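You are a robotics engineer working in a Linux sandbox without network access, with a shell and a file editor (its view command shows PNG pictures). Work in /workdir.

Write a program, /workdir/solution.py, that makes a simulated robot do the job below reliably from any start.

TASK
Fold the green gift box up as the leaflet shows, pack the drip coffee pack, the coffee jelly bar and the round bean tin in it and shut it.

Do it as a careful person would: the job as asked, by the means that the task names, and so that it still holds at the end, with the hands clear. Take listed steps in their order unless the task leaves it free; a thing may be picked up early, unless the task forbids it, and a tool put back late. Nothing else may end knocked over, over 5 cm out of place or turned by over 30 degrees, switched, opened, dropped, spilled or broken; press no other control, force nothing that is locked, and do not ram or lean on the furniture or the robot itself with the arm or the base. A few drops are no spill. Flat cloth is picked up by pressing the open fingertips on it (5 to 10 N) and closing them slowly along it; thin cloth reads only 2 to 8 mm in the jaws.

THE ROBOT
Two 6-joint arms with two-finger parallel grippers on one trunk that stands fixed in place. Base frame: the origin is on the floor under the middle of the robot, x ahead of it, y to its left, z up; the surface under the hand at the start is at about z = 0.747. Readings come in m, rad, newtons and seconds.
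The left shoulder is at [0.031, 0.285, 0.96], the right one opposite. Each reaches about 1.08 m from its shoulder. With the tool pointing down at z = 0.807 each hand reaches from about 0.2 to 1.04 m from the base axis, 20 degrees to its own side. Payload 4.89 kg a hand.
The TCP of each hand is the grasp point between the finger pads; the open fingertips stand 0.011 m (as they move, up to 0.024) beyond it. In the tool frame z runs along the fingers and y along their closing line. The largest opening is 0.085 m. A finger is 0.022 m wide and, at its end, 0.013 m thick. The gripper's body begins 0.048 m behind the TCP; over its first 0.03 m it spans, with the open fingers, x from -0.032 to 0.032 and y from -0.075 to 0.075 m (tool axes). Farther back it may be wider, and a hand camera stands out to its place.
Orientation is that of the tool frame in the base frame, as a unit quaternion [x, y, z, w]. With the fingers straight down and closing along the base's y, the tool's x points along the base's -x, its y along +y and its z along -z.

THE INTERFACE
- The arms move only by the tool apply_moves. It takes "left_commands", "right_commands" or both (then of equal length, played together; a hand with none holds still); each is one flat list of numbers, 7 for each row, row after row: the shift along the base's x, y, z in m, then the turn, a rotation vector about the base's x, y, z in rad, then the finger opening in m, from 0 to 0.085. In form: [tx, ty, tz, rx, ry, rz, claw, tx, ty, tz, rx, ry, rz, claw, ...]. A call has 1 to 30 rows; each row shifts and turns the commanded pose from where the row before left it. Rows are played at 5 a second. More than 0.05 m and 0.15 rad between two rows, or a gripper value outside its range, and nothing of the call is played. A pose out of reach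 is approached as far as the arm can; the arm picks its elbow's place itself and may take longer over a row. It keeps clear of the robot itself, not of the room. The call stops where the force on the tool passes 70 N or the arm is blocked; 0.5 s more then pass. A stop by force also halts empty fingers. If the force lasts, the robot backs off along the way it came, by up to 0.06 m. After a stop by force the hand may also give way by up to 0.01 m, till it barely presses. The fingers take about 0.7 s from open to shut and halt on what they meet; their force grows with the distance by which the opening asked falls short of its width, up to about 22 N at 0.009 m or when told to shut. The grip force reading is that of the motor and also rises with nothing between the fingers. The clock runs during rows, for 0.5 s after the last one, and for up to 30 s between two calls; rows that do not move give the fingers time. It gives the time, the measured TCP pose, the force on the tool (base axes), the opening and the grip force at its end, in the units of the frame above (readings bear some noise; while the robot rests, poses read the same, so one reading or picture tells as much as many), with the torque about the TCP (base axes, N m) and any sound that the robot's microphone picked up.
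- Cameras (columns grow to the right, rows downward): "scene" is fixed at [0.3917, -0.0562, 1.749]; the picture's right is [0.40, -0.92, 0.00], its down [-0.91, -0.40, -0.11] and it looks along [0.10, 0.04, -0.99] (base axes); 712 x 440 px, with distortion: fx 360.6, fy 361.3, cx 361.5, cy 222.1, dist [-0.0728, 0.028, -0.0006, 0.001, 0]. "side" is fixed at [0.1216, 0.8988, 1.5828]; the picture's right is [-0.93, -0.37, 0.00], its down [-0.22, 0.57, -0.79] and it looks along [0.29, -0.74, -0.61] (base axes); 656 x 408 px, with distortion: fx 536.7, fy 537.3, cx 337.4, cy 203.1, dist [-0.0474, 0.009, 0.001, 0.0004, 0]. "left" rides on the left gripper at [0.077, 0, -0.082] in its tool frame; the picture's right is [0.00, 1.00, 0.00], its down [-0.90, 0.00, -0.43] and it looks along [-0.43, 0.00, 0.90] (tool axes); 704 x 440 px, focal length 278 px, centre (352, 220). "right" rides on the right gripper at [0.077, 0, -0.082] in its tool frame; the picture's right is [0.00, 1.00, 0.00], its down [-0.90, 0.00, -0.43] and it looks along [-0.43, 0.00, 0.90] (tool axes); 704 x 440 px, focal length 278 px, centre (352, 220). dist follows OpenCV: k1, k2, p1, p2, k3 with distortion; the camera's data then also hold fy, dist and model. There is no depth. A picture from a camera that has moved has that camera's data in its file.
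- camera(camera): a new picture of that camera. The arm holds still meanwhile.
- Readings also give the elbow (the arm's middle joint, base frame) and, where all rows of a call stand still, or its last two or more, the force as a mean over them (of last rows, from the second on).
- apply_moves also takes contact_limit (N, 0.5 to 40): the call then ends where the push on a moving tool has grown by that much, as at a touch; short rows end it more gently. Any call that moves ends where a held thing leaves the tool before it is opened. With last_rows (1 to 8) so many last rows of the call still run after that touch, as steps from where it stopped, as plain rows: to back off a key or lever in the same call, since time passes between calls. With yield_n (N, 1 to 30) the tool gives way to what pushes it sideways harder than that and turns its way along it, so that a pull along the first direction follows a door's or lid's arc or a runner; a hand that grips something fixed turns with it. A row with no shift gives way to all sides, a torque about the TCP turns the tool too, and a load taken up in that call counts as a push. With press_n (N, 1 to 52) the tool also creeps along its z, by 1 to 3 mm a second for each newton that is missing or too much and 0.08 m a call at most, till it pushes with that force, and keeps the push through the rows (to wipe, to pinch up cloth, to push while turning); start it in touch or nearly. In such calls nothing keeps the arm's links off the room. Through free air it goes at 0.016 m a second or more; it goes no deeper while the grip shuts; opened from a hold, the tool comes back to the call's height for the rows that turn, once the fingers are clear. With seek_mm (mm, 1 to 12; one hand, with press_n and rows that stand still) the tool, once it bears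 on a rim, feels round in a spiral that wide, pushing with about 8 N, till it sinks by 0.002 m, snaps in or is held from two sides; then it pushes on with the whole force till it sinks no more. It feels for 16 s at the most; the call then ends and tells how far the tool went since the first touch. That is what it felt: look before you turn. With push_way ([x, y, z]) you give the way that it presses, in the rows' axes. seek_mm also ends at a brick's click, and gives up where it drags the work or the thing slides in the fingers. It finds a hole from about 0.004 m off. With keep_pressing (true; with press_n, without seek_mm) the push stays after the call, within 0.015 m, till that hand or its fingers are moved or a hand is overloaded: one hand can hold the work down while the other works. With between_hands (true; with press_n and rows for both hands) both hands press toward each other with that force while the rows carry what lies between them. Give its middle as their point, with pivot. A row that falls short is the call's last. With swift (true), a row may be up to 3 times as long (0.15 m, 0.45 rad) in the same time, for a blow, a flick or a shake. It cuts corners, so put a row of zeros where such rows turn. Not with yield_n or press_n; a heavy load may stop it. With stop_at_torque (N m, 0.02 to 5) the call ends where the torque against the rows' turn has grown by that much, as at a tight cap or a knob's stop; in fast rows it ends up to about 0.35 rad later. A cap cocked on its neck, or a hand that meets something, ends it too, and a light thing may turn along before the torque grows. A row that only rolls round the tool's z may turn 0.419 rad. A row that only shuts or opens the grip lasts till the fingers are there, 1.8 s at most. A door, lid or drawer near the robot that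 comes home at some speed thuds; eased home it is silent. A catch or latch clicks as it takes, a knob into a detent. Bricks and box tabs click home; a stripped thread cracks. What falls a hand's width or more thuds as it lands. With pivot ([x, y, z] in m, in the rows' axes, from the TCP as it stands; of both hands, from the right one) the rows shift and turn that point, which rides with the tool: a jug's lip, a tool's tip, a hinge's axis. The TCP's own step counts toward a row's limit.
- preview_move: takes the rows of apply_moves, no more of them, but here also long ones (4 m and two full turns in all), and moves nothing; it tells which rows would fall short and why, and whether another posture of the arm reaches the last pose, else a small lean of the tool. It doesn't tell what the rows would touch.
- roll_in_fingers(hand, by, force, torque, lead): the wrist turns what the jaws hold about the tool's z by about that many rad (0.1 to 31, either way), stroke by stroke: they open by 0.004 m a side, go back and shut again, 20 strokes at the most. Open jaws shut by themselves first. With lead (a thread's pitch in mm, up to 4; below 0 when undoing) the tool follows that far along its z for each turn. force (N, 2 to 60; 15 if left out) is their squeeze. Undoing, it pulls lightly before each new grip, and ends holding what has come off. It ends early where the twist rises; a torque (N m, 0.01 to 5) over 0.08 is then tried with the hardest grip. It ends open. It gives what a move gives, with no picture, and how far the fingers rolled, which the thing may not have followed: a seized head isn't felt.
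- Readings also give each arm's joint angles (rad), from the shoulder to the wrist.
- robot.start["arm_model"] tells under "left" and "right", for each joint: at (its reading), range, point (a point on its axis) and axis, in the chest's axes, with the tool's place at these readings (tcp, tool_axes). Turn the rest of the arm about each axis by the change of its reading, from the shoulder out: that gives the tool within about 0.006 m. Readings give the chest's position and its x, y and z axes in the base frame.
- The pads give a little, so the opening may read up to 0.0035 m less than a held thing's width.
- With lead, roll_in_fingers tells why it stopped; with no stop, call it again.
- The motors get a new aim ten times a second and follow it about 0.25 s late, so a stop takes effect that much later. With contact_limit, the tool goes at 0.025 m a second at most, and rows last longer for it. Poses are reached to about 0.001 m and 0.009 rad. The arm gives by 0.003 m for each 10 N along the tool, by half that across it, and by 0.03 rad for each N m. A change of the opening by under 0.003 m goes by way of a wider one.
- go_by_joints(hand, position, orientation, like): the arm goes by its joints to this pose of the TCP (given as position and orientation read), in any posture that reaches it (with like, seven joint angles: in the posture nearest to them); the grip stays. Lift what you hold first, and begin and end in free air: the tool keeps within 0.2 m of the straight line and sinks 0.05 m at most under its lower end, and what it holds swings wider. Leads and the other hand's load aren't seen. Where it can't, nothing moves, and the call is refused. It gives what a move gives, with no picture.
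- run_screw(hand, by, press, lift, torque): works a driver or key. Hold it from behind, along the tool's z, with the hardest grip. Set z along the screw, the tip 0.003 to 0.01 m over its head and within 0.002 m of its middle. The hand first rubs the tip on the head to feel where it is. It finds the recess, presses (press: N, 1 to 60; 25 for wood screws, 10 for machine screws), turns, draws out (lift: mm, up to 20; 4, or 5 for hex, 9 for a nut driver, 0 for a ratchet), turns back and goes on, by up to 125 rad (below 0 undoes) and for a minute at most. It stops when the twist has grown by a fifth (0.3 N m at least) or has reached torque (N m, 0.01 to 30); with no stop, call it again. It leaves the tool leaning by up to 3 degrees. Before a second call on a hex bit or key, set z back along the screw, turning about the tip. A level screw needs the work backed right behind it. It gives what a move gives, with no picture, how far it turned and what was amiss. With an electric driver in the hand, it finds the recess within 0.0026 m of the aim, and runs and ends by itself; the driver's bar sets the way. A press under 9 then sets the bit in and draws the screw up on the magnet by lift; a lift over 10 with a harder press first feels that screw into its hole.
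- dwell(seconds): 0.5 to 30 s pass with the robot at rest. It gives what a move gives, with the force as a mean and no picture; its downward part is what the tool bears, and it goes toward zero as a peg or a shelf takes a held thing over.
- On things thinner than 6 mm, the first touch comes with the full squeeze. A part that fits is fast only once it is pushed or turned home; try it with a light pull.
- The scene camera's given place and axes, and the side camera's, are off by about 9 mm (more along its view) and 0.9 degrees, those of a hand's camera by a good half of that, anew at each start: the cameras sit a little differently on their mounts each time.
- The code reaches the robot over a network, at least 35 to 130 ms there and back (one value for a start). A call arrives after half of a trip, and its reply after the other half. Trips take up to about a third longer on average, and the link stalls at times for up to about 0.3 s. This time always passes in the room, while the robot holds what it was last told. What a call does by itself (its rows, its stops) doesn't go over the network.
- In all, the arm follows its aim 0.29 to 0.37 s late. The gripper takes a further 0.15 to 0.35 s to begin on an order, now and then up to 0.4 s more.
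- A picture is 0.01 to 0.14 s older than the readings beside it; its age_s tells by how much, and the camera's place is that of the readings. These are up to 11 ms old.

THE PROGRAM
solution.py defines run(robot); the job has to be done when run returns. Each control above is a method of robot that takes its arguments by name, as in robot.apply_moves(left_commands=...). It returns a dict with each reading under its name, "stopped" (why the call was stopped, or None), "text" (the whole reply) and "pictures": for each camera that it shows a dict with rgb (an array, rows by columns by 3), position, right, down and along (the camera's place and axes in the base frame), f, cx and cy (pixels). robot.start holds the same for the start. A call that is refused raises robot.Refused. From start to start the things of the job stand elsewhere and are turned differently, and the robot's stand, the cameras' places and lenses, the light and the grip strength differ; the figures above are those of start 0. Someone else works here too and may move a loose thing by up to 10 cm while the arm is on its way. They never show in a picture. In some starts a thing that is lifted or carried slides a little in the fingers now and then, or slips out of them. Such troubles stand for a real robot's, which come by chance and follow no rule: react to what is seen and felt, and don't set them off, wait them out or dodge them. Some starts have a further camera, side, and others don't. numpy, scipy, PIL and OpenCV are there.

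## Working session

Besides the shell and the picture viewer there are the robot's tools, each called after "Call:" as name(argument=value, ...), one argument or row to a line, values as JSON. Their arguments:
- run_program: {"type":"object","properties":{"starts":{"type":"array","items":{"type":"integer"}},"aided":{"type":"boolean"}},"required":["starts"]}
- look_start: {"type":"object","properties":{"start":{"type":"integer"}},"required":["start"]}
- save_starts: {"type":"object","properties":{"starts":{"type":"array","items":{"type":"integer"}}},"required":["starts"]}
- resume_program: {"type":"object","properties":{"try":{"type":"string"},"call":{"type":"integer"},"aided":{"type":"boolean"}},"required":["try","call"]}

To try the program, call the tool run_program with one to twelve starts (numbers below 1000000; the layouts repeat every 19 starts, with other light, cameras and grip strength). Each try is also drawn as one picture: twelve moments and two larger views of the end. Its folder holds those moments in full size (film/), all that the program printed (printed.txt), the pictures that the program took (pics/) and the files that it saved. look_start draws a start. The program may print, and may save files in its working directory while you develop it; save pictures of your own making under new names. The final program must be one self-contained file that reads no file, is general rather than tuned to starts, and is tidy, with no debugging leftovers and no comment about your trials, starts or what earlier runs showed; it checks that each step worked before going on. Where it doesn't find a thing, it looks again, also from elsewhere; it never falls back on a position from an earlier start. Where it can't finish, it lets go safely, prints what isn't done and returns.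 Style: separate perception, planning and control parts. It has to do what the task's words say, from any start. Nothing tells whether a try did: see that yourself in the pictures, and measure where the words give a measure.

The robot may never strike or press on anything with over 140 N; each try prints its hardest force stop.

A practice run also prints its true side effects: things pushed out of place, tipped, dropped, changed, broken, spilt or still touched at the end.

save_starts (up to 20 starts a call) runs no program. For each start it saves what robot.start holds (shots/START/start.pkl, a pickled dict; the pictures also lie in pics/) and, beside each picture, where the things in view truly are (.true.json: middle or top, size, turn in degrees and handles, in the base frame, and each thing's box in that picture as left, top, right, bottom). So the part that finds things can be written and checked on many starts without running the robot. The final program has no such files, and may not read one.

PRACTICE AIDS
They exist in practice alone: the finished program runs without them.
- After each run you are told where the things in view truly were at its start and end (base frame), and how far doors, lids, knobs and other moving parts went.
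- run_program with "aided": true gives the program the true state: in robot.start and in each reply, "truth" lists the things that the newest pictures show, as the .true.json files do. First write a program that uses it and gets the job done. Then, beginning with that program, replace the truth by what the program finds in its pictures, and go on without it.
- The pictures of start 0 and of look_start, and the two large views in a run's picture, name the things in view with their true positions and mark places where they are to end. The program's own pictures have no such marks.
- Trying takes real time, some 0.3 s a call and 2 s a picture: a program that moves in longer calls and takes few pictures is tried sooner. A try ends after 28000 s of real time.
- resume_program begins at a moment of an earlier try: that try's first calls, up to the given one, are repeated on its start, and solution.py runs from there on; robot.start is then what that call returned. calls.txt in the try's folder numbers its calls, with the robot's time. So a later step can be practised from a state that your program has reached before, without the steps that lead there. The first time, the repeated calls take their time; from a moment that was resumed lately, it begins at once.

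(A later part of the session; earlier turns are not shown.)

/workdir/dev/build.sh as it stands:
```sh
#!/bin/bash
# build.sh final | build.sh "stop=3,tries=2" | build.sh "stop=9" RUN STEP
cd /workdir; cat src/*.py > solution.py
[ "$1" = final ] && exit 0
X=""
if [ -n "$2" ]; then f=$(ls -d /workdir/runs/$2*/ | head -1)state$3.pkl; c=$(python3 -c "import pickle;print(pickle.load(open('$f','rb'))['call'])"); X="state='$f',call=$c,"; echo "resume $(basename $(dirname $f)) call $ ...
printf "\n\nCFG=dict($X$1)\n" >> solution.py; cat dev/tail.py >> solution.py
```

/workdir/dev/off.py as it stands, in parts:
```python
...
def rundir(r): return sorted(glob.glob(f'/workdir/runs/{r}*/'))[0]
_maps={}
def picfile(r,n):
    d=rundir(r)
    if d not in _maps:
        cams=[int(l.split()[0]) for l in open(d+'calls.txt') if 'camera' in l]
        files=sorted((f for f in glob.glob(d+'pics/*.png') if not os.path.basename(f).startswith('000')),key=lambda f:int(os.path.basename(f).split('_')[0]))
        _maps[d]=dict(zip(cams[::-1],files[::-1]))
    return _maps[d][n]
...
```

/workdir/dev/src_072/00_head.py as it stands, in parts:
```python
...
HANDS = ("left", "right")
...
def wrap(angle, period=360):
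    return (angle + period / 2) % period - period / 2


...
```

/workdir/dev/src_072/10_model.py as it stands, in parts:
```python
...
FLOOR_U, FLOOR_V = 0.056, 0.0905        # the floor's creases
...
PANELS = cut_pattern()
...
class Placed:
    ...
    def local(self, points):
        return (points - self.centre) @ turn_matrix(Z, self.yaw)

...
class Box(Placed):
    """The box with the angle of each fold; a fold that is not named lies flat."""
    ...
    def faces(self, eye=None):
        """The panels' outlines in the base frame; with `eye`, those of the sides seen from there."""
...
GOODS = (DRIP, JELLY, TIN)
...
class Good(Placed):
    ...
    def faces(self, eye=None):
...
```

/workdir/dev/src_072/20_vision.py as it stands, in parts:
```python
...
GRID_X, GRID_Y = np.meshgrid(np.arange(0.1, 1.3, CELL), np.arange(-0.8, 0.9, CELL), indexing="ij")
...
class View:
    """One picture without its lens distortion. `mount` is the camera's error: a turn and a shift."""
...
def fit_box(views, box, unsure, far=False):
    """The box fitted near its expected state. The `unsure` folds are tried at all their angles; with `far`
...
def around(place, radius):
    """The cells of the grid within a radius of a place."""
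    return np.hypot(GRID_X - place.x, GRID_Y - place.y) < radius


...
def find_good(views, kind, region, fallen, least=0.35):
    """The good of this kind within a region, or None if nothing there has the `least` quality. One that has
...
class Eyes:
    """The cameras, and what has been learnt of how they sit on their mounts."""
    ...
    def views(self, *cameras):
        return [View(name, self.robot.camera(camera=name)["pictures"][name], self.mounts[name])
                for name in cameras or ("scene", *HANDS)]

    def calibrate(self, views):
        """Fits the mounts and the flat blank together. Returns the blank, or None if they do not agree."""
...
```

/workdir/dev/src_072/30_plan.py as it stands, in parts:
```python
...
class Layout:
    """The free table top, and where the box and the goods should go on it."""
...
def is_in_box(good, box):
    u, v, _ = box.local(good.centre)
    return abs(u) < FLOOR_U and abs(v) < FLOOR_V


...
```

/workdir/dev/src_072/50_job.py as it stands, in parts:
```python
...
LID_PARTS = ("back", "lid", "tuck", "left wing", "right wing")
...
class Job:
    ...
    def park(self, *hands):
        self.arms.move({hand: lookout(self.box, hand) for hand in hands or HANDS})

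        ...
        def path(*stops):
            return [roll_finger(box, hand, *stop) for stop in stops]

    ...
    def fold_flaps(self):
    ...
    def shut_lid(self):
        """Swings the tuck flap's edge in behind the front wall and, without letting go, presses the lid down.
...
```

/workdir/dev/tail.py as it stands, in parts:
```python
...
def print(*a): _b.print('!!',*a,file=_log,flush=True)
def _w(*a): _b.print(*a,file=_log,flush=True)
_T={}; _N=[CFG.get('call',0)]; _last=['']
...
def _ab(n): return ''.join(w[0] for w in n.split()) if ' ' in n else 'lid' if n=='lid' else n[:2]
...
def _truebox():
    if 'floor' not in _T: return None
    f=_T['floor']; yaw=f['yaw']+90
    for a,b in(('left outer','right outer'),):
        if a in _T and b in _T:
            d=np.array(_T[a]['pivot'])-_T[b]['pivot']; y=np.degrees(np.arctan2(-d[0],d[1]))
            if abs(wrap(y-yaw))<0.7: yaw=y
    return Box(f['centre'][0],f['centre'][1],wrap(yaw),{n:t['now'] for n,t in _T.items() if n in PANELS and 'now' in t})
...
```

View /workdir/dev/m.png

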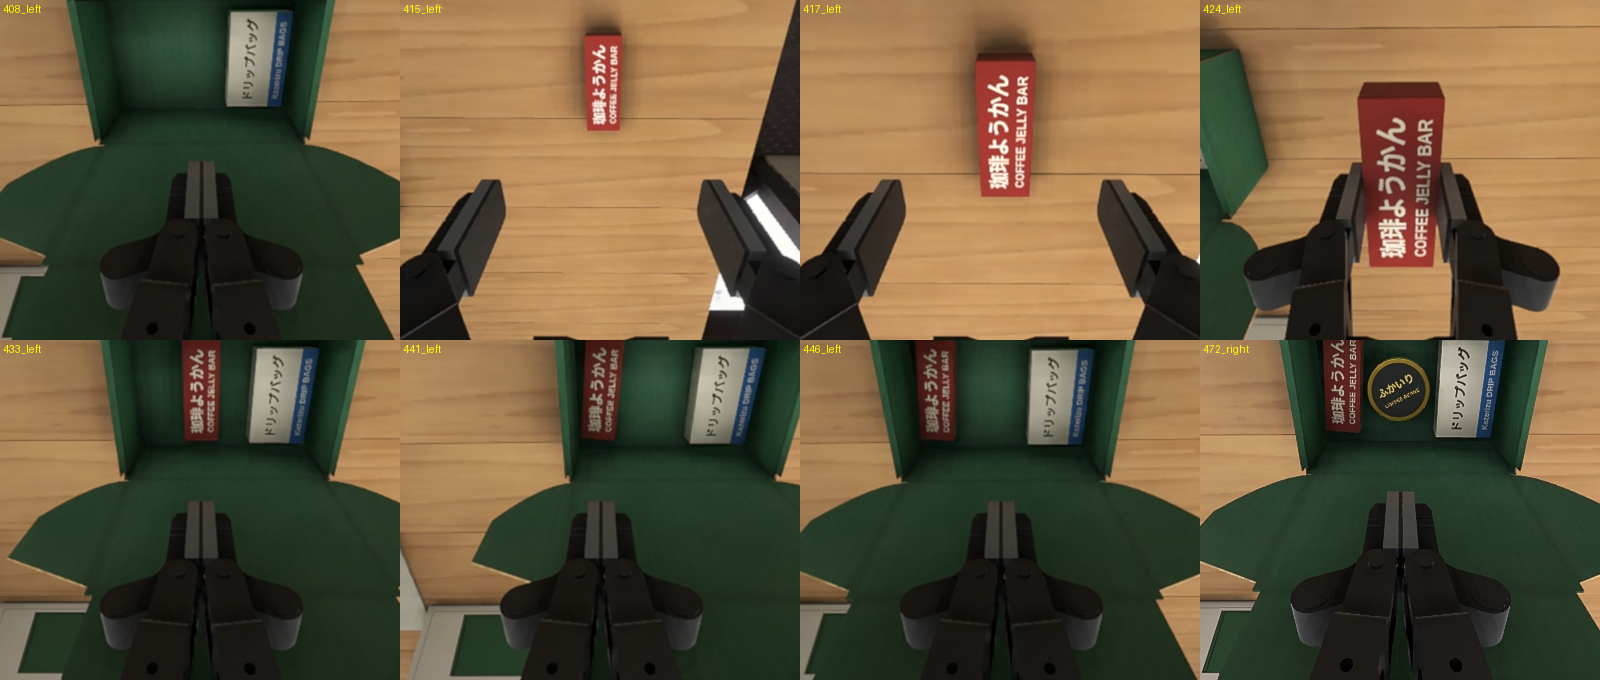

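```bash
cd /workdir; cat src/20_vision.py; cat dev/off.py
```

```text
# ======================================================================================
# Perception
# ======================================================================================

CELL = 0.005
GRID_X, GRID_Y = np.meshgrid(np.arange(0.1, 1.3, CELL), np.arange(-0.8, 0.9, CELL), indexing="ij")
MOUNT_SPREAD = {True: vec(*[0.008] * 3, *[0.004] * 3), False: vec(*[0.014] * 3, *[0.008] * 3)}


def sort_colours(rgb):
    """Colour name -> which pixels have it. Ratios of the channels are used, so shade does no harm."""
    red, green, blue = np.moveaxis(cv2.GaussianBlur(rgb.astype(np.float32), (0, 0), 0.7) + 4, 2, 0)
    greenish, warm = np.log(green / red), np.log(green / blue)
    dark = (np.abs(greenish) < 0.15) & (np.abs(warm) < 0.35) & (green < 100)
    dark = cv2.morphologyEx(dark.astype(np.uint8), cv2.MORPH_CLOSE, np.ones((7, 7))) > 0
    return {
        "card": (greenish > 0.17) & (warm > 0.08) & (green > 24),
        "wood": (greenish < -0.06) & (greenish > -0.55) & (warm > 0.19) & (warm < 0.68) & (red > 45) & ~dark,
        "red": (greenish < np.where(warm < 0.15, -0.35, -0.62)) & (warm < 0.45) & (red > 45),
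        "blue": (greenish > 0.2) & (warm < -0.22) & (blue > 60),
        "gold": (greenish > -0.62) & (greenish < 0) & (warm > 0.68) & (red > 60),
        "pale": (np.abs(greenish) < 0.16) & (np.abs(warm) < 0.19) & (green > 85),
        "dark": dark,
    }


class View:
    """One picture without its lens distortion. `mount` is the camera's error: a turn and a shift."""

    def __init__(self, name, picture, mount):
        self.name, self.mount = name, mount
        self.focus = vec(picture["f"], picture.get("fy", picture["f"]))
        self.middle = vec(picture["cx"], picture["cy"])
        self.eye = np.asarray(picture["position"], float)
        self.axes = np.array([picture["right"], picture["down"], picture["along"]], float)
        rgb = np.ascontiguousarray(picture["rgb"], np.uint8)
        if picture.get("dist") is not None:
            lens = np.column_stack([np.diag([*self.focus, 0])[:, :2], [*self.middle, 1]])
            rgb = cv2.undistort(rgb, lens, np.asarray(picture["dist"], float))
        self.size = rgb.shape[:2]
        self.colours = sort_colours(rgb)
        red, green = rgb[..., 0].astype(np.float32), rgb[..., 1].astype(np.float32)
        self.greenness = (green - red) / (green + red + 8)

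    def project(self, points, mount=None):
        """The pixels of these points; those behind the lens land far outside the picture."""
        mount = self.mount if mount is None else mount
        seen = (points - self.eye) @ (cv2.Rodrigues(mount[:3])[0] @ self.axes).T + mount[3:]
        return seen[..., :2] / np.maximum(seen[..., 2:], 0.005) * self.focus + self.middle

    def is_clear_of(self, thing):
        """Whether all of the thing lies in front of the lens."""
        return ((np.vstack(thing.faces()) - self.eye) @ self.axes[2]).min() > 0.03

    def silhouette(self, thing):
        faces, mask = thing.faces(self.eye), np.zeros(self.size, np.uint8)
        corners = np.round(self.project(np.vstack(faces)) * 16).astype(np.int32)
        for outline in np.split(corners, np.cumsum([len(face) for face in faces])[:-1]):
            cv2.fillPoly(mask, [outline], 1, cv2.LINE_8, 4)
        return mask

    def keep_to(self, table):
        """Forgets the card that has no table behind it: pictures and plants farther off are green too."""
        rows, columns = np.indices(self.size, np.float32)
        rays = np.dstack([(np.dstack([columns, rows]) - self.middle) / self.focus, np.ones(self.size)]) @ self.axes
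        spots = self.eye + rays * (TABLE - self.eye[2]) / np.minimum(rays[..., 2:], -0.01)
        self.colours["card"] &= sample(table.astype(np.float32), grid_cells(spots)) > 0.5

    def from_above(self, mask, height=0.0):
        """A mask of this picture laid out on the grid, at a height over the table."""
        pixels = self.project(np.dstack([GRID_X, GRID_Y, np.full_like(GRID_X, TABLE + height)]))
        return sample(mask.astype(np.float32), pixels)


def grid_cells(points):
    """The column and the row of the grid under each point."""
    return (points[..., 1::-1] - vec(GRID_Y[0, 0], GRID_X[0, 0])) / CELL


def sample(image, pixels):
    return cv2.remap(image, np.clip(pixels, -9, 9999).astype(np.float32), None, cv2.INTER_LINEAR)


class Evidence:
    """Scores a thing's silhouette: its own colours count for it, the background's against it."""

    def __init__(self, views, own, background):
        self.views = views
        self.weights = [sum(view.colours[name].astype(np.float32) for name in own)
                        - sum(view.colours[name].astype(np.float32) for name in background) for view in views]

    def score(self, thing):
        total = 0.0
        for view, weight in zip(self.views, self.weights):
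            mask = view.silhouette(thing)
            left, top, wide, high = cv2.boundingRect(mask)
            area = np.s_[top:top + high, left:left + wide]
            total += float((weight[area] * mask[area]).sum())
        return total

    def best(self, things):
        return max(things, key=self.score)

    def climb(self, thing, steps):
        """Shifts a thing along its own axes and turns it, by so many mm or half degrees, while the score rises."""
        score = self.score(thing)
        for step in steps:
            for _ in range(12):
                before = score
                for u, v, swing in step * np.vstack([np.eye(3), -np.eye(3)]):
                    trial = thing.moved(u / 1000, v / 1000, swing / 2)
                    trial_score = self.score(trial)
                    if trial_score > score:
                        thing, score = trial, trial_score
                if score == before:
                    break
        return thing


def outline_samples():
    """Points round all panels: for each the two corners that it lies between, and its share of the way."""
    samples, first = [], 0
    for *_, outline in PANELS.values():
        for i in range(len(outline)):
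            j = (i + 1) % len(outline)
            count = int(np.linalg.norm(outline[j] - outline[i]) / 0.005)
            samples += [(first + i, first + j, (k + 0.5) / count) for k in range(count)]
        first += len(outline)
    start, end, share = np.array(samples).T
    return start.astype(int), end.astype(int), share[:, None]


OUTLINE = outline_samples()


class Contour:
    """Where the card ends and the table begins in one view, sought within `reach` pixels of a box's outline."""

    def __init__(self, view, box, reach):
        self.view = view
        start, end, share = OUTLINE
        corners = view.project(np.vstack(box.faces(view.eye)))
        pixels = corners[start] * (1 - share) + corners[end] * share
        along = corners[end] - corners[start]
        normals = along[:, ::-1] * vec(1, -1) / (np.linalg.norm(along, axis=1, keepdims=True) + 1e-9)

        def across(image, offsets):
            return sample(image.astype(np.float32), pixels[:, None] + normals[:, None] * offsets[..., None])

        covered = across(view.silhouette(box), vec(-3, 3)) > 0.5
        normals = normals * np.where(covered[:, 1:], -1, 1)
        offsets = np.arange(-reach - 3.0, reach + 4)
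        card, wood = (across(view.colours[name], offsets) > 0.5 for name in ("card", "wood"))
        edge = card[:, :-6] & card[:, 1:-5] & wood[:, 5:-1] & wood[:, 6:]
        nearest = offsets[3:-3][np.argmin(np.where(edge, np.abs(offsets[3:-3]), 99), axis=1)]
        for _ in range(2):
            profile = across(view.greenness, nearest[:, None] + np.linspace(-2.5, 2.5, 11))
            inside = (profile - profile[:, -1:]) / np.maximum(profile[:, :1] - profile[:, -1:], 0.05)
            nearest = nearest + (np.clip(inside, 0, 1).sum(axis=1) - 0.5) * 0.5 - 2.5
        outer = covered[:, 0] != covered[:, 1]
        self.used = outer & edge.any(axis=1)
        self.expected = int((outer & (card | wood)[:, [reach, reach + 6]].all(axis=1)).sum())
        self.normals = normals[self.used]
        self.pixels = (pixels + normals * nearest[:, None])[self.used]

    def misfit(self, box, mount):
        start, end, share = (part[self.used] for part in OUTLINE)
        corners = np.vstack(box.faces(self.view.eye))
        pixels = self.view.project(corners[start] * (1 - share) + corners[end] * share, mount)
        return ((pixels - self.pixels) * self.normals).sum(axis=1)


def fit_outline(views, box, spreads, reaches, mounts=None):
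    """Fits a box's outline to the edges of the card in the views, by robust least squares.

    `spreads` tells which of the box's values may change, and how far they are likely to. The cameras'
    `mounts`, if given, are fitted too, in place. Returns the box, the share of its outline that lies on
    an edge, and how uncertain its place is.
    """
    names, cameras = list(spreads), list(mounts or {})
    spread = np.concatenate([list(spreads.values())] + [MOUNT_SPREAD[name in HANDS] for name in cameras])
    prior = np.concatenate([[box.value(name) for name in names], np.zeros(6 * len(cameras))])
    state = np.concatenate([prior[:len(names)]] + [mounts[name] for name in cameras])

    def unpack(values):
        return box.changed(dict(zip(names, values))), dict(zip(cameras, values[len(names):].reshape(-1, 6)))

    def misfit(values):
        trial, trial_mounts = unpack(values)
        return np.concatenate([contour.misfit(trial, trial_mounts.get(contour.view.name)) for contour in contours])

    for reach in reaches:
        contours = [Contour(view, unpack(state)[0], reach) for view in views]
        error = misfit(state)
        slopes = np.column_stack([(misfit(state + step) - error) * 1e3 for step in np.diag(spread) * 1e-3])
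        step = np.zeros(len(state))
        for _ in range(4):
            weighted = slopes.T / (1 + ((error + slopes @ step) / (0.25 * reach)) ** 2)
            normal = weighted @ slopes + np.eye(len(state))
            step = -np.linalg.solve(normal, weighted @ error + (state - prior) / spread)
        state = state + step * spread
        for name, mount in unpack(state)[1].items():
            mounts[name][:] = mount
    agreement = (np.abs(misfit(state)) < 1.5).sum() / max(sum(contour.expected for contour in contours), 40)
    doubt = np.sqrt(np.diag(np.linalg.inv(normal))) * spread
    return unpack(state)[0], agreement, float(np.linalg.norm(doubt[:3] * vec(1, 1, 0.002)))


def fit_box(views, box, unsure, far=False):
    """The box fitted near its expected state. The `unsure` folds are tried at all their angles; with `far`
    so is a wide area round it. Returns what fit_outline returns."""
    views = [view for view in views if view.is_clear_of(box)]
    evidence, expected = Evidence(views, ("card",), ("wood",)), box
    if far:
        shifts = np.arange(-0.125, 0.13, 0.025)
        box = evidence.best(replace(box, x=box.x + x, y=box.y + y) for x in shifts for y in shifts)
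        box = evidence.best(replace(box, yaw=box.yaw + yaw) for yaw in range(-60, 61, 10))
    for steps in ((8, 4), (4, 2)):
        box = evidence.climb(box, steps)
        for name in unsure:
            likely = expected.value(name)
            trials = [box.changed({name: angle}) for angle in (likely, *range(0, 101, 5))]
            box = max(trials, key=lambda trial: evidence.score(trial) - 5 * abs(trial.value(name) - likely))
    spreads = {"x": 0.01, "y": 0.01, "yaw": 3.0}
    spreads.update({name: 5.0 if name in unsure else 2.0 for name in PANELS if name != "floor"})
    return fit_outline(views, box, spreads, (6, 4, 3, 2))


def stencil(box, half):
    """The box's shape from above on a small grid, with its origin `half` cells from each border."""
    shape = np.zeros((2 * half + 1, 2 * half + 1), np.float32)
    for face in box.faces():
        cv2.fillPoly(shape, [np.round((face - box.centre)[:, 1::-1] / CELL + half).astype(np.int32)], 1.0)
    return shape


def find_blank(views):
    """The flat blank's rough place, by matching its shape to the card seen from above; or None."""
    card = np.sum([view.from_above(view.colours["card"]) for view in views], axis=0)
    wood = np.sum([view.from_above(view.colours["wood"]) for view in views], axis=0)
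    half = int(0.3 / CELL)
    votes = np.pad((card - wood) / np.maximum(card + wood, 1), half)
    best, blank = 0.55, None
    for yaw in range(-180, 180, 4):
        shape = stencil(Box(yaw=yaw), half)
        match = cv2.matchTemplate(votes, shape, cv2.TM_CCORR) / shape.sum()
        cell = np.unravel_index(np.argmax(match), match.shape)
        if match[cell] > best:
            best, blank = match[cell], Box(GRID_X[cell], GRID_Y[cell], yaw)
    return blank


def around(place, radius):
    """The cells of the grid within a radius of a place."""
    return np.hypot(GRID_X - place.x, GRID_Y - place.y) < radius


def disc(radius):
    cells = 2 * int(round(radius / CELL)) + 1
    return cv2.getStructuringElement(cv2.MORPH_ELLIPSE, (cells, cells))


def local_share(layer, radius):
    return cv2.filter2D(layer, -1, disc(radius) / disc(radius).sum())


def fit_good(views, guess):
    """The good fitted near a guess, and how well its colours and its outline match there (0 to 1)."""
    kind = guess.kind
    evidence = Evidence(views, {kind.mark, kind.body}, ("wood", "card"))
    good = guess
    for steps in ((8,), (8, 4, 2, 1, 0.5)):
        if not kind.is_round:
            good = evidence.best(replace(good, yaw=yaw) for yaw in (good.yaw, *range(-90, 90, 15)))
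        good = evidence.climb(good, steps)
    quality = 0.0
    for view in views:
        mask = view.silhouette(good)
        ring = cv2.dilate(mask, np.ones((11, 11))) > cv2.dilate(mask, np.ones((5, 5)))
        if mask.sum() > 80:
            inside, table = mask > 0, view.colours["wood"] | view.colours["card"]
            marked = min(1.0, view.colours[kind.mark][inside].mean() / 0.06)
            coloured = min(1.0, (view.colours[kind.mark] | view.colours[kind.body])[inside].mean() / 0.5)
            quality = max(quality, marked * coloured * (1 - table[inside].mean()) ** 2 * table[ring].mean())
    return good, quality


def fit_likely_goods(views, kind, region):
    """What fit_good makes of the places in a region of the grid that look most like this kind."""
    likely = np.zeros_like(GRID_X, np.float32)
    for view in views:
        mark, body, table = (view.from_above(mask, kind.height) for mask in (
            view.colours[kind.mark], view.colours[kind.mark] | view.colours[kind.body],
            view.colours["wood"] | view.colours["card"]))
        likely += np.minimum(local_share(mark, 0.035), 0.05) * local_share(body, 0.02) * local_share(table, 0.08)
    likely, found = likely * region, []
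    while len(found) < 3 and likely.max() > 0.003:
        cell = np.unravel_index(np.argmax(likely), likely.shape)
        found.append(fit_good(views, Good(GRID_X[cell], GRID_Y[cell], 0.0, kind)))
        likely[around(Placed(GRID_X[cell], GRID_Y[cell]), 0.07)] = 0
    return found


def find_good(views, kind, region, fallen, least=0.35):
    """The good of this kind within a region, or None if nothing there has the `least` quality. One that has
    fallen need not lie face up; its other faces are plain, so it must then match better and be well inside."""
    good, quality = max(fit_likely_goods(views, kind, region), key=lambda pair: pair[1], default=(None, 0.0))
    goods = [good] if quality > least else []
    for tumbled in kind.tumbled() if fallen else ():
        goods += [good for good, quality in fit_likely_goods(views, tumbled, region)
                  if quality > least + 0.15 and region[footprint(good, 0)].mean() > 0.7]
    return Evidence(views, {kind.mark, kind.body}, ("wood", "card")).best(goods) if goods else None


def find_table(views, blank):
    """The cells of the grid that are table top, bare or with small things on it, round the blank."""
    bare = np.any([view.from_above(view.colours["wood"]) > 0.5 for view in views], axis=0).astype(np.uint8)
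    bare = cv2.morphologyEx(bare, cv2.MORPH_OPEN, disc(0.015))
    front = np.percentile([GRID_X[:, 0][row > 0].min() for row in (bare * around(blank, 0.3)).T if row.any()], 15)
    covered = footprint(blank, 0.01) & (GRID_X >= front)
    top = cv2.morphologyEx(bare | covered, cv2.MORPH_CLOSE, disc(0.045))
    _, labels = cv2.connectedComponents(top)
    return labels == np.bincount(labels[covered]).argmax()


def footprint(thing, margin, taller_than=0.0):
    """The cells of the grid under a thing, or under its taller parts alone, or within a margin of these."""
    mask = np.zeros(GRID_X.shape, np.uint8)
    for face in thing.faces():
        if face[:, 2].max() > TABLE + taller_than:
            cv2.fillPoly(mask, [np.round(grid_cells(face)).astype(np.int32)], 1)
    return cv2.dilate(mask, disc(margin)) > 0


class Eyes:
    """The cameras, and what has been learnt of how they sit on their mounts."""

    def __init__(self, robot):
        self.robot = robot
        self.mounts = {name: np.zeros(6) for name in robot.start["pictures"]}

    def first_views(self):
        return [View(name, picture, self.mounts[name]) for name, picture in self.robot.start["pictures"].items()]

    def views(self, *cameras):
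        return [View(name, self.robot.camera(camera=name)["pictures"][name], self.mounts[name])
                for name in cameras or ("scene", *HANDS)]

    def calibrate(self, views):
        """Fits the mounts and the flat blank together. Returns the blank, or None if they do not agree."""
        blank = find_blank(views)
        if blank is None:
            return None
        for mount in self.mounts.values():
            mount[:] = 0
        spreads = {"x": 0.03, "y": 0.03, "yaw": 5.0}
        blank, agreement, _ = fit_outline(views, blank, spreads, (14, 10, 8, 5, 3, 2, 2), self.mounts)
        return blank if agreement > 0.85 else None


"""offline helpers: exec this; gives the program's namespace + loaders"""
import glob,json,pickle,sys,os
exec(''.join(open(f).read() for f in sorted(glob.glob('/workdir/src/*.py'))))
def rundir(r): return sorted(glob.glob(f'/workdir/runs/{r}*/'))[0]
_maps={}
def picfile(r,n):
    d=rundir(r)
    if d not in _maps:
        cams=[int(l.split()[0]) for l in open(d+'calls.txt') if 'camera' in l]
        files=sorted((f for f in glob.glob(d+'pics/*.png') if not os.path.basename(f).startswith('000')),key=lambda f:int(os.path.basename(f).split('_')[0]))
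        _maps[d]=dict(zip(cams[::-1],files[::-1]))
    return _maps[d][n]
def pic(r,n):
    f=picfile(r,n); p=json.load(open(f[:-4]+'.json')); p['rgb']=cv2.imread(f)[...,::-1].copy(); p['name']=f[:-4].split('_')[-1]; return p
def view(r,n,mounts):
    p=pic(r,n); v=View(p['name'],p,np.array(mounts[p['name']])); v.rgb=undist(p); return v
def state(r,i): return pickle.load(open(rundir(r)+f'state{i}.pkl','rb'))
def draw(view,rgb,thing,col=(255,255,0),k=1):
    for f in thing.faces(view.eye): cv2.polylines(rgb,[np.round((view.project(f)+0.5)*k*16-8).astype(np.int32)],True,col,1,cv2.LINE_AA,4)
def undist(p):
    rgb=p['rgb']
    if p.get('dist') is not None:
        K=np.array([[p['f'],0,p['cx']],[0,p.get('fy',p['f']),p['cy']],[0,0,1.]]); rgb=cv2.undistort(rgb,K,np.array(p['dist'],float))
    return rgb.copy()
def save(f,rgb): cv2.imwrite(f,rgb[...,::-1])
def classes(v):
    im=np.zeros((*v.size,3),np.uint8)
    for n,c in dict(dark=(70,70,70),pale=(255,255,255),wood=(150,110,60),card=(0,160,0),red=(255,0,0),blue=(0,80,255),gold=(255,220,0)).items(): im[v.colours[n]]=c
    return im
```

```bash
cd /workdir; python3 - <<'EOF'
exec(open('dev/off.py').read())
picfile('072_start265',490)
for k,v in sorted(_maps[rundir('072_start265')].items())[-45:]: print(k,os.path.basename(v),end='; ')
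EOF
cat > dev/e3.py <<'EOF'
job.eyes.mounts={n:np.zeros(6) for n in ('scene','left','right')}
def show(tag):
    b=_truebox()
    _w(tag,{_ab(n):round(a,1) for n,a in b.folds.items() if n in LID_PARTS},round(b.x,4),round(b.y,4),round(b.yaw,1))
    _w('   ',*[f"{k.name.split()[-2]}:{np.round(b.local(np.array(_T[k.name]['centre']))*1e3,1).tolist()} yaw{wrap(_T[k.name]['yaw']-b.yaw,180):.1f} tilt{_T[k.name].get('tilt',0)}" for k in GOODS if k.name in _T])
    return b
def look(*a,job=job,show=show):
    v=job.eyes.views(); job.box=show('look'); return v
job.look=look
job.look()
job.layout=Layout(GRID_X>0.3,job.box)
job.park(); job.look()
job.fold_flaps(); job.shut_lid()
EOF
dev/build.sh "exp='e3'"
```

```text
380 408_left.png; 381 409_right.png; 383 411_scene.png; 384 412_left.png; 385 413_right.png; 387 415_left.png; 389 417_left.png; 395 423_scene.png; 396 424_left.png; 397 425_right.png; 404 432_scene.png; 405 433_left.png; 406 434_right.png; 412 440_scene.png; 413 441_left.png; 414 442_right.png; 417 445_scene.png; 418 446_left.png; 419 447_right.png; 421 449_scene.png; 422 450_left.png; 423 451_right.png; 425 453_right.png; 427 455_right.png; 433 461_scene.png; 434 462_left.png; 435 463_right.png; 442 470_scene.png; 443 471_left.png; 444 472_right.png; 447 475_scene.png; 448 476_left.png; 449 477_right.png; 460 488_scene.png; 461 489_left.png; 462 490_right.png; 469 497_scene.png; 470 498_left.png; 471 499_right.png; 479 507_scene.png; 480 508_left.png; 481 509_right.png; 488 516_scene.png; 489 517_left.png; 490 518_right.png; 
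```

Call:
resume_program(
  try="072_start265",
  call=444,
  aided=true,
)

```text
start 265: the program ran to its end; ended at 714 s after 52 calls; force stops 0; side effects: none; picture: runs/074_start265/film.png
truly, at the start (base frame, m): green gift box middle [0.549, 0.041, 0.748], turned -150.0 degrees; drip coffee pack middle [0.638, 0.278, 0.758], turned 162.0 degrees; green gift box inside top [0.551, 0.038, 0.749], turned -150.0 degrees; coffee jelly bar middle [0.491, 0.367, 0.757], turned 136.0 degrees; round bean tin middle [0.599, -0.309, 0.758], turned 116.0 degrees; green gift box right lid wing middle [0.546, -0.164, 0.748], turned to 0.0 degrees (shut 90.0, open 0.0); green gift box right back ear middle [0.495, -0.09, 0.748], turned to 0.0 degrees (shut 90.0, open 0.0); green gift box back wall middle [0.593, -0.034, 0.748], turned to -0.0 degrees (shut 90.0, open 0.0); green gift box lid middle [0.637, -0.109, 0.748], turned to -0.0 degrees (shut 90.0, open 0.0); green gift box right outer wall middle [0.443, -0.021, 0.748], turned to -0.0 degrees (shut 90.0, open 0.0); green gift box tuck flap middle [0.68, -0.181, 0.748], turned to -0.0 degrees (shut 90.0, open 0.0); green gift box right wall top middle [0.413, -0.038, 0.748], turned to -0.0 degrees (shut 90.0, open 0.0); green gift box right inner wall middle [0.384, -0.056, 0.748], turned to -0.0 degrees (shut 90.0, open 0.0); green gift box left lid wing middle [0.73, -0.056, 0.748], turned to 0.0 degrees (shut 90.0, open 0.0); green gift box left back ear middle [0.69, 0.024, 0.748], turned to 0.0 degrees (shut 90.0, open 0.0); green gift box left front ear middle [0.602, 0.173, 0.748], turned to -0.0 degrees (shut 90.0, open 0.0)
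truly, at the end (base frame, m): green gift box middle [0.603, 0.074, 0.748], turned -92.0 degrees; drip coffee pack middle [0.604, 0.127, 0.76], turned 178.0 degrees; green gift box inside top [0.607, 0.073, 0.749], turned -92.0 degrees; coffee jelly bar middle [0.594, 0.016, 0.759], turned 170.0 degrees; round bean tin middle [0.601, 0.065, 0.76], turned 115.0 degrees; green gift box left wall top middle [0.606, 0.162, 0.812], turned to 88.2 degrees (shut 90.0, open 0.0); green gift box right wall top middle [0.6, -0.015, 0.812], turned to 87.6 degrees (shut 90.0, open 0.0); green gift box left lid wing middle [0.602, 0.157, 0.796], turned to 88.9 degrees (shut 90.0, open 0.0); green gift box right lid wing middle [0.596, -0.009, 0.796], turned to 88.9 degrees (shut 90.0, open 0.0); green gift box left outer wall middle [0.606, 0.165, 0.78], turned to 89.6 degrees (shut 90.0, open 0.0); green gift box left inner wall middle [0.606, 0.159, 0.781], turned to 91.2 degrees (shut 90.0, open 0.0); green gift box right outer wall middle [0.6, -0.017, 0.78], turned to 89.6 degrees (shut 90.0, open 0.0); green gift box left front ear middle [0.575, 0.163, 0.778], turned to 89.5 degrees (shut 90.0, open 0.0); green gift box right inner wall middle [0.601, -0.012, 0.781], turned to 91.7 degrees (shut 90.0, open 0.0); green gift box left back ear middle [0.636, 0.161, 0.778], turned to 89.5 degrees (shut 90.0, open 0.0); green gift box right back ear middle [0.631, -0.016, 0.778], turned to 89.5 degrees (shut 90.0, open 0.0)
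truly, parts that move: green gift box right lid wing turns from 90 (shut) to 0 (open) degrees: 0 at the start, -8.3 to 93.1 on the way, 88.9 at the end; green gift box right back ear turns from 90 (shut) to 0 (open) degrees: 0 at the start, 0 to 138.5 on the way, 89.5 at the end; green gift box back wall turns from 90 (shut) to 0 (open) degrees: -0 at the start, -0 to 132.3 on the way, 91.2 at the end; green gift box lid turns from 90 (shut) to 0 (open) degrees: -0 at the start, -7.6 to 80.6 on the way, 80.5 at the end; green gift box right outer wall turns from 90 (shut) to 0 (open) degrees: -0 at the start, -0 to 90.4 on the way, 89.6 at the end; green gift box tuck flap turns from 90 (shut) to 0 (open) degrees: -0 at the start, -0 to 142.6 on the way, 98.1 at the end; green gift box right wall top turns from 90 (shut) to 0 (open) degrees: -0 at the start, -0.1 to 102.4 on the way, 87.6 at the end; green gift box right inner wall turns from 90 (shut) to 0 (open) degrees: -0 at the start, -0.1 to 92.5 on the way, 91.7 at the end
```

```bash
cd /workdir; cat runs/074_start265/log.txt | cut -c1-210 | head -70
```

```text
look {'tu': 0.2, 'lid': -0.5, 'rw': -1.0, 'lw': 0.2, 'ba': 85.7} 0.602 0.07 0.0
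    coffee:[0.0, 54.0, 13.0] yaw-1.0 tilt0 jelly:[-8.0, -57.0, 12.0] yaw-9.0 tilt0 bean:[-1.0, -9.0, 13.0] yaw-63.0 tilt0
  4 625s park:1151 L[0,0,0]w85.0 R[0,0,-1]w84.7 x=602 y=70 yaw=0 tilt=0 tu=0 lid=0 rw=-1 lw=0 rb=88 lb=88 ba=86 fr=90 ri=92 rbe=90 ro=90 lo=90 li=91 lbe=90 lfe=90 cof=(602,124,13,179,0) jel=(594,13,12,171,0) be
look {'tu': 0.2, 'lid': -0.5, 'rw': -1.0, 'lw': 0.2, 'ba': 85.7} 0.602 0.07 0.0
    coffee:[0.0, 54.0, 13.0] yaw-1.0 tilt0 jelly:[-8.0, -57.0, 12.0] yaw-9.0 tilt0 bean:[-1.0, -9.0, 13.0] yaw-63.0 tilt0
  8 629s close_in:1179<fold_wings:1609 L[0,0,-1]w40.1 R[1,0,1]w40.4 
look {'tu': 0.2, 'lid': -0.5, 'rw': -1.0, 'lw': 0.2, 'ba': 85.7} 0.602 0.07 0.0
    coffee:[0.0, 54.0, 13.0] yaw-1.0 tilt0 jelly:[-8.0, -57.0, 12.0] yaw-9.0 tilt0 bean:[-1.0, -9.0, 13.0] yaw-63.0 tilt0
  12 630s fold_wings:1622<fold_flaps:1599 L[0,0,0]w40.1 R[0,0,0]w40.4 
  13 632s fold_wings:1627<fold_flaps:1599 L[0,0,0]w4.5 R[0,-1,0]w4.9 
  14 636s fold_wings:1629<fold_flaps:1599 L[-1,1,0]w4.8 R[0,-1,0]w4.9 x=598 y=72 rw=90 lw=95 cof=(599,125,13,179,0) jel=(589,14,12,170,0) bea=(597,62,13,116,0)
  15 638s fold_wings:1630<fold_flaps:1599 L[1,2,1]w1.9 R[0,-2,0]w1.8 rw=93
  16 641s fold_wings:1633<fold_flaps:1599 L[0,-2,2]w1.9 R[0,3,4]w1.8 x=603 lw=92 rfe=90 cof=(601,124,13,180,0) jel=(595,13,12,171,0) bea=(601,62,13,117,0)
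  17 649s fold_wings:1634<fold_flaps:1599  
  18 651s fold_wings:1636<fold_flaps:1599 L[0,-1,2]w1.9 R[0,0,0]w1.8 y=70 lid=35
  19 652s fold_wings:1637<fold_flaps:1599 L[0,1,0]w29.8 lw=87
  20 653s fold_wings:1637<fold_flaps:1599 L[0,1,0]w29.8 
  21 655s fold_wings:1637<fold_flaps:1599 L[-1,0,0]w29.8 
look {'tu': 0.2, 'lid': 34.2, 'rw': 92.8, 'lw': 87.2, 'ba': 85.7} 0.604 0.071 0.0
    coffee:[-2.0, 53.0, 14.0] yaw0.0 tilt1 jelly:[-8.0, -58.0, 13.0] yaw-8.0 tilt1 bean:[-2.0, -9.0, 14.0] yaw-63.0 tilt1
  25 659s clamp_lid:1650<fold_wings:1641 L[0,-1,0]w84.9 cof=(603,124,14,179,1)
  26 661s clamp_lid:1651<fold_wings:1641 L[0,0,-1]w84.9 
  27 663s clamp_lid:1652<fold_wings:1641 L[0,0,0]w57.2 x=605 cof=(605,125,14,179,1) bea=(603,62,14,116,1)
  28 664s fold_wings:1642<fold_flaps:1599 R[-1,1,0]w30.2 rw=87
  29 665s fold_wings:1642<fold_flaps:1599 R[0,0,1]w30.2 
  30 667s fold_wings:1642<fold_flaps:1599 R[1,0,0]w30.2 x=603 y=72 yaw=-2 lw=89 ba=91 jel=(593,14,12,170,0) bea=(601,63,14,115,0)
look {'tu': 0.2, 'lid': 34.6, 'rw': 87.2, 'lw': 89.2, 'ba': 91.0} 0.603 0.072 -2.0
    coffee:[-0.9, 53.0, 14.0] yaw0.0 tilt0 jelly:[-8.0, -58.3, 12.0] yaw-8.0 tilt0 bean:[-1.7, -9.1, 14.0] yaw-63.0 tilt0
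  34 671s fold_tuck:1661<fold_flaps:1602 R[0,-1,0]w50.2 cof=(603,126,14,177,0)
  35 674s fold_tuck:1663<fold_flaps:1602 R[-2,0,1]w50.5 tu=142 jel=(591,15,12,169,0)
  36 681s fold_tuck:1665<fold_flaps:1602  
  37 682s fold_tuck:1666<fold_flaps:1602 R[0,0,1]w49.9 tu=97
  38 684s fold_tuck:1668<fold_flaps:1602 L[-1,0,0]w72.6 lw=87
  39 686s fold_tuck:1669<fold_flaps:1602 L[0,0,0]w72.6 
  40 690s park:1151<fold_tuck:1670 L[-1,0,0]w85.0 
look {'tu': 96.3, 'lid': 34.1, 'rw': 87.1, 'lw': 87.2, 'ba': 91.0} 0.602 0.072 -2.2
    coffee:[-1.0, 53.0, 13.0] yaw-0.8 tilt0 jelly:[-8.8, -57.4, 12.0] yaw-8.8 tilt0 bean:[-1.7, -9.1, 13.0] yaw-62.8 tilt0
  44 697s shut_lid:1684 R[-1,0,1]w44.6 y=74 tu=100 lid=77 rw=89 lw=89 cof=(605,127,13,178,0) jel=(594,16,12,170,0) bea=(602,65,13,115,0)
  45 698s shut_lid:1684 R[3,1,12]w46.5 tu=98 lid=81
  46 707s shut_lid:1685  
  47 708s shut_lid:1686 R[-1,0,0]w44.8 
  48 710s park:1151<shut_lid:1687 L[0,0,0]w85.0 R[0,0,-1]w84.5 
  49 714s shut_lid:1688  
look {'tu': 98.1, 'lid': 80.5, 'rw': 88.9, 'lw': 88.9, 'ba': 91.2} 0.603 0.074 -1.9
    coffee:[-0.8, 53.0, 13.0] yaw-0.1 tilt0 jelly:[-7.1, -58.3, 12.0] yaw-8.1 tilt0 bean:[-1.7, -9.1, 13.0] yaw-63.1 tilt0
```

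```bash
cd /workdir; cat > dev/inbox.py <<'EOF'
# inbox.py RUN... : goods in the box frame at each look into the box, from the pictures alone
exec(open('/workdir/dev/off.py').read())
from multiprocessing import Pool
def load(f,mounts):
    p=json.load(open(f[:-4]+'.json')); p['rgb']=cv2.imread(f)[...,::-1].copy(); n=f[:-4].split('_')[-1]
    return View(n,p,mounts.setdefault(n,np.zeros(6))),p
def one(d):
    files=sorted((f for f in glob.glob(d+'pics/*.png') if not os.path.basename(f).startswith('000')),key=lambda f:int(os.path.basename(f).split('_')[0]))
    mounts={}; n=10 if any('side' in f for f in files[:10]) else 9
    e=Eyes.__new__(Eyes); vs=[load(f,mounts)[0] for f in files[:n]]; e.mounts=mounts; e.calibrate(vs)
    folds={k:90 for k in PANELS if k not in LID_PARTS and k!='floor'}; folds['back']=86
    out=[d.split('/')[-2]]; box=None
    for i,f in enumerate(files):
        if f[:-4].split('_')[-1] not in HANDS: continue
        j=json.load(open(f[:-4]+'.json')); p=j['position']
        if abs(p[2]-1.018)<0.004 and abs(p[1]-0.06)<0.12 and abs(j['along'][1])<0.08 and abs(j['along'][0]-0.43)<0.03 and i>60:
            k=i-(1 if 'left' in f else 2); views=[load(g,mounts)[0] for g in files[k:k+3]]
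            if box is None: box=Box(p[0]+0.077-0.02,p[1],0,folds)
            b,ag,_=fit_box(views,box,())
            if ag<0.55: b,ag,_=fit_box(views,box,(),True)
            box=b; v=[views[i-k]]; s=''
            for kind in GOODS:
                g=find_good(v,kind,around(b,FLOOR_V),False,0.12)
                if g is not None and is_in_box(g,b):
                    l=b.local(g.centre)*1e3; fr=min(b.local(g.faces()[0])[:,0])*1e3
                    s+=f" {kind.name.split()[-2][:3]}({l[0]:.1f},{l[1]:.1f}"+("" if kind.is_round else f",{wrap(g.yaw-b.yaw,180):.0f}|{fr:.0f}")+")"
            if s: out.append(f"  {os.path.basename(f)[:5]}{s}")
    return out
ds=[d for r in sys.argv[1:] for d in sorted(glob.glob(f'/workdir/runs/{r}*/'))]
with Pool(4) as P:
    for o in P.map(one,ds): print('\n'.join(o) if len(ds)<3 else o[0]+o[-2]+' ->'+o[-1])
EOF
nproc; time python3 dev/inbox.py 072_start265 072_start280; time python3 dev/inbox.py 072 061 057
```

```text
2
072_start265
  395_l cof(-0.4,10.2,-0|-43)
  403_l cof(-0.4,50.2,0|-43)
  408_l cof(1.6,51.0,-0|-41)
  433_l cof(-0.4,51.8,0|-43) jel(-3.5,-22.3,1|-49)
  441_l cof(0.4,52.1,2|-43) jel(-5.9,-61.4,-5|-52)
  446_l cof(1.1,51.7,2|-42) jel(-4.2,-61.9,-1|-50)
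  472_r cof(0.4,52.7,-1|-42) jel(-6.6,-61.1,-3|-52) bea(-0.9,-10.2)
072_start280
  387_l cof(-0.3,10.1,0|-43)
  395_l cof(-0.9,50.6,1|-44)
  400_l cof(-1.1,51.5,0|-44)
  425_l cof(-1.0,51.7,2|-44) jel(-1.3,-22.4,0|-46)
  433_l cof(-1.2,51.7,1|-44) jel(-0.7,-59.4,-0|-46)
  438_l cof(-0.3,51.7,2|-44) jel(-1.2,-59.8,2|-47)
  464_r cof(-2.2,53.1,-0|-45) jel(-2.3,-59.4,2|-48) bea(1.5,-9.2)
072_start229  406_l cof(-2.5,51.6,1|-45) jel(-1.1,-61.6,-0|-46) ->  432_r cof(-0.9,51.6,1|-44) jel(0.1,-60.5,-0|-45) bea(1.8,-9.3)
072_start230  406_l cof(0.6,50.8,1|-42) jel(1.2,-61.7,1|-44) ->  432_r cof(0.9,50.8,-1|-42) jel(1.2,-61.3,1|-44) bea(0.5,-9.8)
072_start232  439_l cof(1.8,53.9,-0|-41) jel(0.6,-60.3,-1|-45) ->  465_r cof(0.3,56.1,-1|-43) bea(-1.0,-7.6)
072_start233  393_l cof(-0.3,50.9,-1|-43) jel(-2.3,-61.9,-3|-48) ->  419_r cof(0.1,52.0,-0|-43) jel(-1.3,-59.9,1|-47) bea(2.7,-8.7)
072_start235  428_l cof(-3.6,50.6,-1|-46) jel(0.8,-60.5,1|-45) ->  454_r cof(-3.5,50.5,0|-46) jel(1.3,-60.2,0|-44) bea(4.4,-11.1)
072_start236  428_l cof(1.8,50.4,-1|-41) jel(0.6,-61.9,-0|-44) ->  454_r cof(2.5,49.5,-1|-40) jel(0.8,-63.2,0|-44) bea(-0.0,-10.7)
072_start238  434_l cof(-3.7,53.4,0|-46) jel(0.8,-60.5,2|-45) ->  460_r cof(-4.4,53.3,0|-47) jel(-1.1,-59.2,5|-47) bea(-1.8,-9.1)
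072_start240  428_l cof(-9.3,48.9,3|-53) jel(0.4,-66.3,-1|-45) ->  454_r cof(-7.6,49.5,4|-52) jel(0.7,-64.0,-3|-45) bea(3.7,-7.3)
072_start244  464_l cof(1.5,51.7,1|-41) jel(-2.5,-60.5,-2|-48) ->  490_r cof(0.8,53.3,0|-42) jel(-2.5,-59.6,0|-48) bea(0.9,-7.8)
072_start247  471_l cof(-1.3,54.2,-2|-45) jel(-1.2,-59.8,0|-46) ->  497_r cof(0.9,53.2,-1|-42) jel(1.6,-61.9,0|-43) bea(-0.3,-10.2)
072_start265  446_l cof(1.1,51.7,2|-42) jel(-4.2,-61.9,-1|-50) ->  472_r cof(0.4,52.7,-1|-42) jel(-6.6,-61.1,-3|-52) bea(-0.9,-10.2)
072_start280  438_l cof(-0.3,51.7,2|-44) jel(-1.2,-59.8,2|-47) ->  464_r cof(-2.2,53.1,-0|-45) jel(-2.3,-59.4,2|-48) bea(1.5,-9.2)
061_start190  471_l cof(-2.3,54.0,-0|-45) jel(-0.8,-59.3,1|-46) ->  497_r cof(0.6,55.5,-1|-43) jel(1.6,-60.0,-1|-44) bea(2.3,-10.3)
061_start201  407_l cof(-4.2,52.5,1|-47) jel(-1.4,-62.8,0|-46) ->  433_r cof(-3.5,54.4,0|-46) jel(-0.9,-61.1,1|-46) bea(2.9,-8.6)
061_start205  455_l cof(-4.6,51.1,-0|-47) jel(-0.5,-61.5,1|-46) ->  481_r cof(-3.9,50.8,-0|-47) jel(0.0,-62.8,-0|-45) bea(2.8,-7.9)
061_start208  478_l cof(-5.2,53.4,-1|-48) jel(-2.2,-60.2,2|-48) ->  504_r cof(-6.3,52.3,1|-49) jel(-1.6,-59.9,1|-47) bea(-4.0,-8.4)
061_start212  468_l cof(0.8,52.9,-0|-42) jel(3.3,-60.4,-0|-42) ->  494_r cof(2.4,51.3,0|-40) jel(3.2,-60.3,1|-42) bea(-0.6,-8.8)
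061_start215  419_l cof(-6.3,49.9,-1|-49) jel(6.9,-63.8,-2|-39) ->  445_r cof(-6.6,48.9,0|-49) jel(7.4,-62.6,1|-38) bea(1.6,-8.9)
061_start218  434_l cof(-2.2,52.8,2|-46) jel(1.5,-58.2,-1|-44) ->  465_r cof(-0.2,50.8,-0|-43) jel(2.5,-59.6,-0|-43) bea(2.5,-7.2)
061_start222  428_l cof(-3.3,51.8,-0|-46) jel(-3.1,-61.3,3|-49) ->  454_r cof(-3.2,52.4,-1|-46) jel(-2.5,-60.5,2|-48) bea(-0.0,-8.5)
061_start223  470_l cof(-2.9,52.2,-0|-45) jel(3.6,-60.1,3|-42) ->  496_r cof(-3.5,53.4,1|-47) jel(2.5,-60.5,1|-43) bea(1.0,-9.9)
061_start226  448_l cof(-2.3,49.9,-0|-45) jel(-1.4,-60.2,2|-47) ->  524_r cof(-3.6,48.9,1|-46) jel(-4.2,-60.7,-1|-49) bea(-1.9,-11.5)
057_start114  447_l cof(0.9,52.5,1|-42) jel(-1.5,-60.5,-3|-47) ->  473_r cof(2.8,52.4,-1|-40) jel(-1.6,-60.1,-4|-48) bea(2.1,-9.3)
057_start116  427_l cof(2.4,51.3,1|-41) jel(-1.6,-60.6,-0|-47) ->  453_r cof(1.4,52.0,2|-42) jel(-2.7,-60.8,-1|-48) bea(1.3,-9.3)
057_start118  439_l cof(-2.3,53.4,-1|-45) jel(-1.9,-56.6,3|-48) ->  465_r cof(-1.6,53.7,-1|-44) jel(-1.4,-55.6,-1|-47) bea(-1.5,-7.9)
057_start119  390_l cof(-5.5,51.8,0|-48) jel(0.5,-61.2,-0|-45) ->  416_r cof(-5.0,51.1,1|-48) jel(1.4,-60.7,1|-44) bea(5.0,-7.9)
057_start122  463_l cof(-3.3,52.4,-0|-46) jel(1.1,-61.1,4|-45) ->  489_r cof(-3.8,53.2,0|-46) jel(0.8,-60.1,4|-45) bea(-1.2,-10.1)
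057_start127  441_l cof(-0.7,51.4,0|-43) jel(2.2,-60.9,0|-43) ->  467_r cof(0.0,52.0,2|-43) jel(0.5,-60.1,0|-45) bea(-1.1,-7.4)
057_start128  449_l cof(2.4,51.8,0|-40) jel(-1.1,-60.1,3|-47) ->  475_r cof(3.7,52.9,-2|-40) jel(2.3,-60.0,1|-43) bea(-1.1,-8.0)
057_start129  428_l cof(0.8,50.7,1|-42) jel(-1.4,-61.3,-2|-47) ->  454_r cof(0.9,52.8,-1|-42) jel(-1.0,-60.5,-1|-46) bea(-1.7,-8.0)
057_start131  450_l cof(-2.3,49.7,0|-45) jel(1.2,-64.1,-0|-44) ->  476_r cof(-2.0,51.5,0|-45) jel(0.1,-62.0,0|-45) bea(-1.5,-8.2)
057_start132  476_l cof(0.8,51.1,1|-42) jel(-0.6,-62.1,-1|-46) ->  502_r cof(2.1,52.4,-0|-40) jel(-0.4,-60.1,1|-46) bea(0.4,-8.7)
real	0m15.478s
user	0m27.757s
sys	0m0.593s

real	4m12.256s
user	8m6.575s
sys	0m3.390s
```

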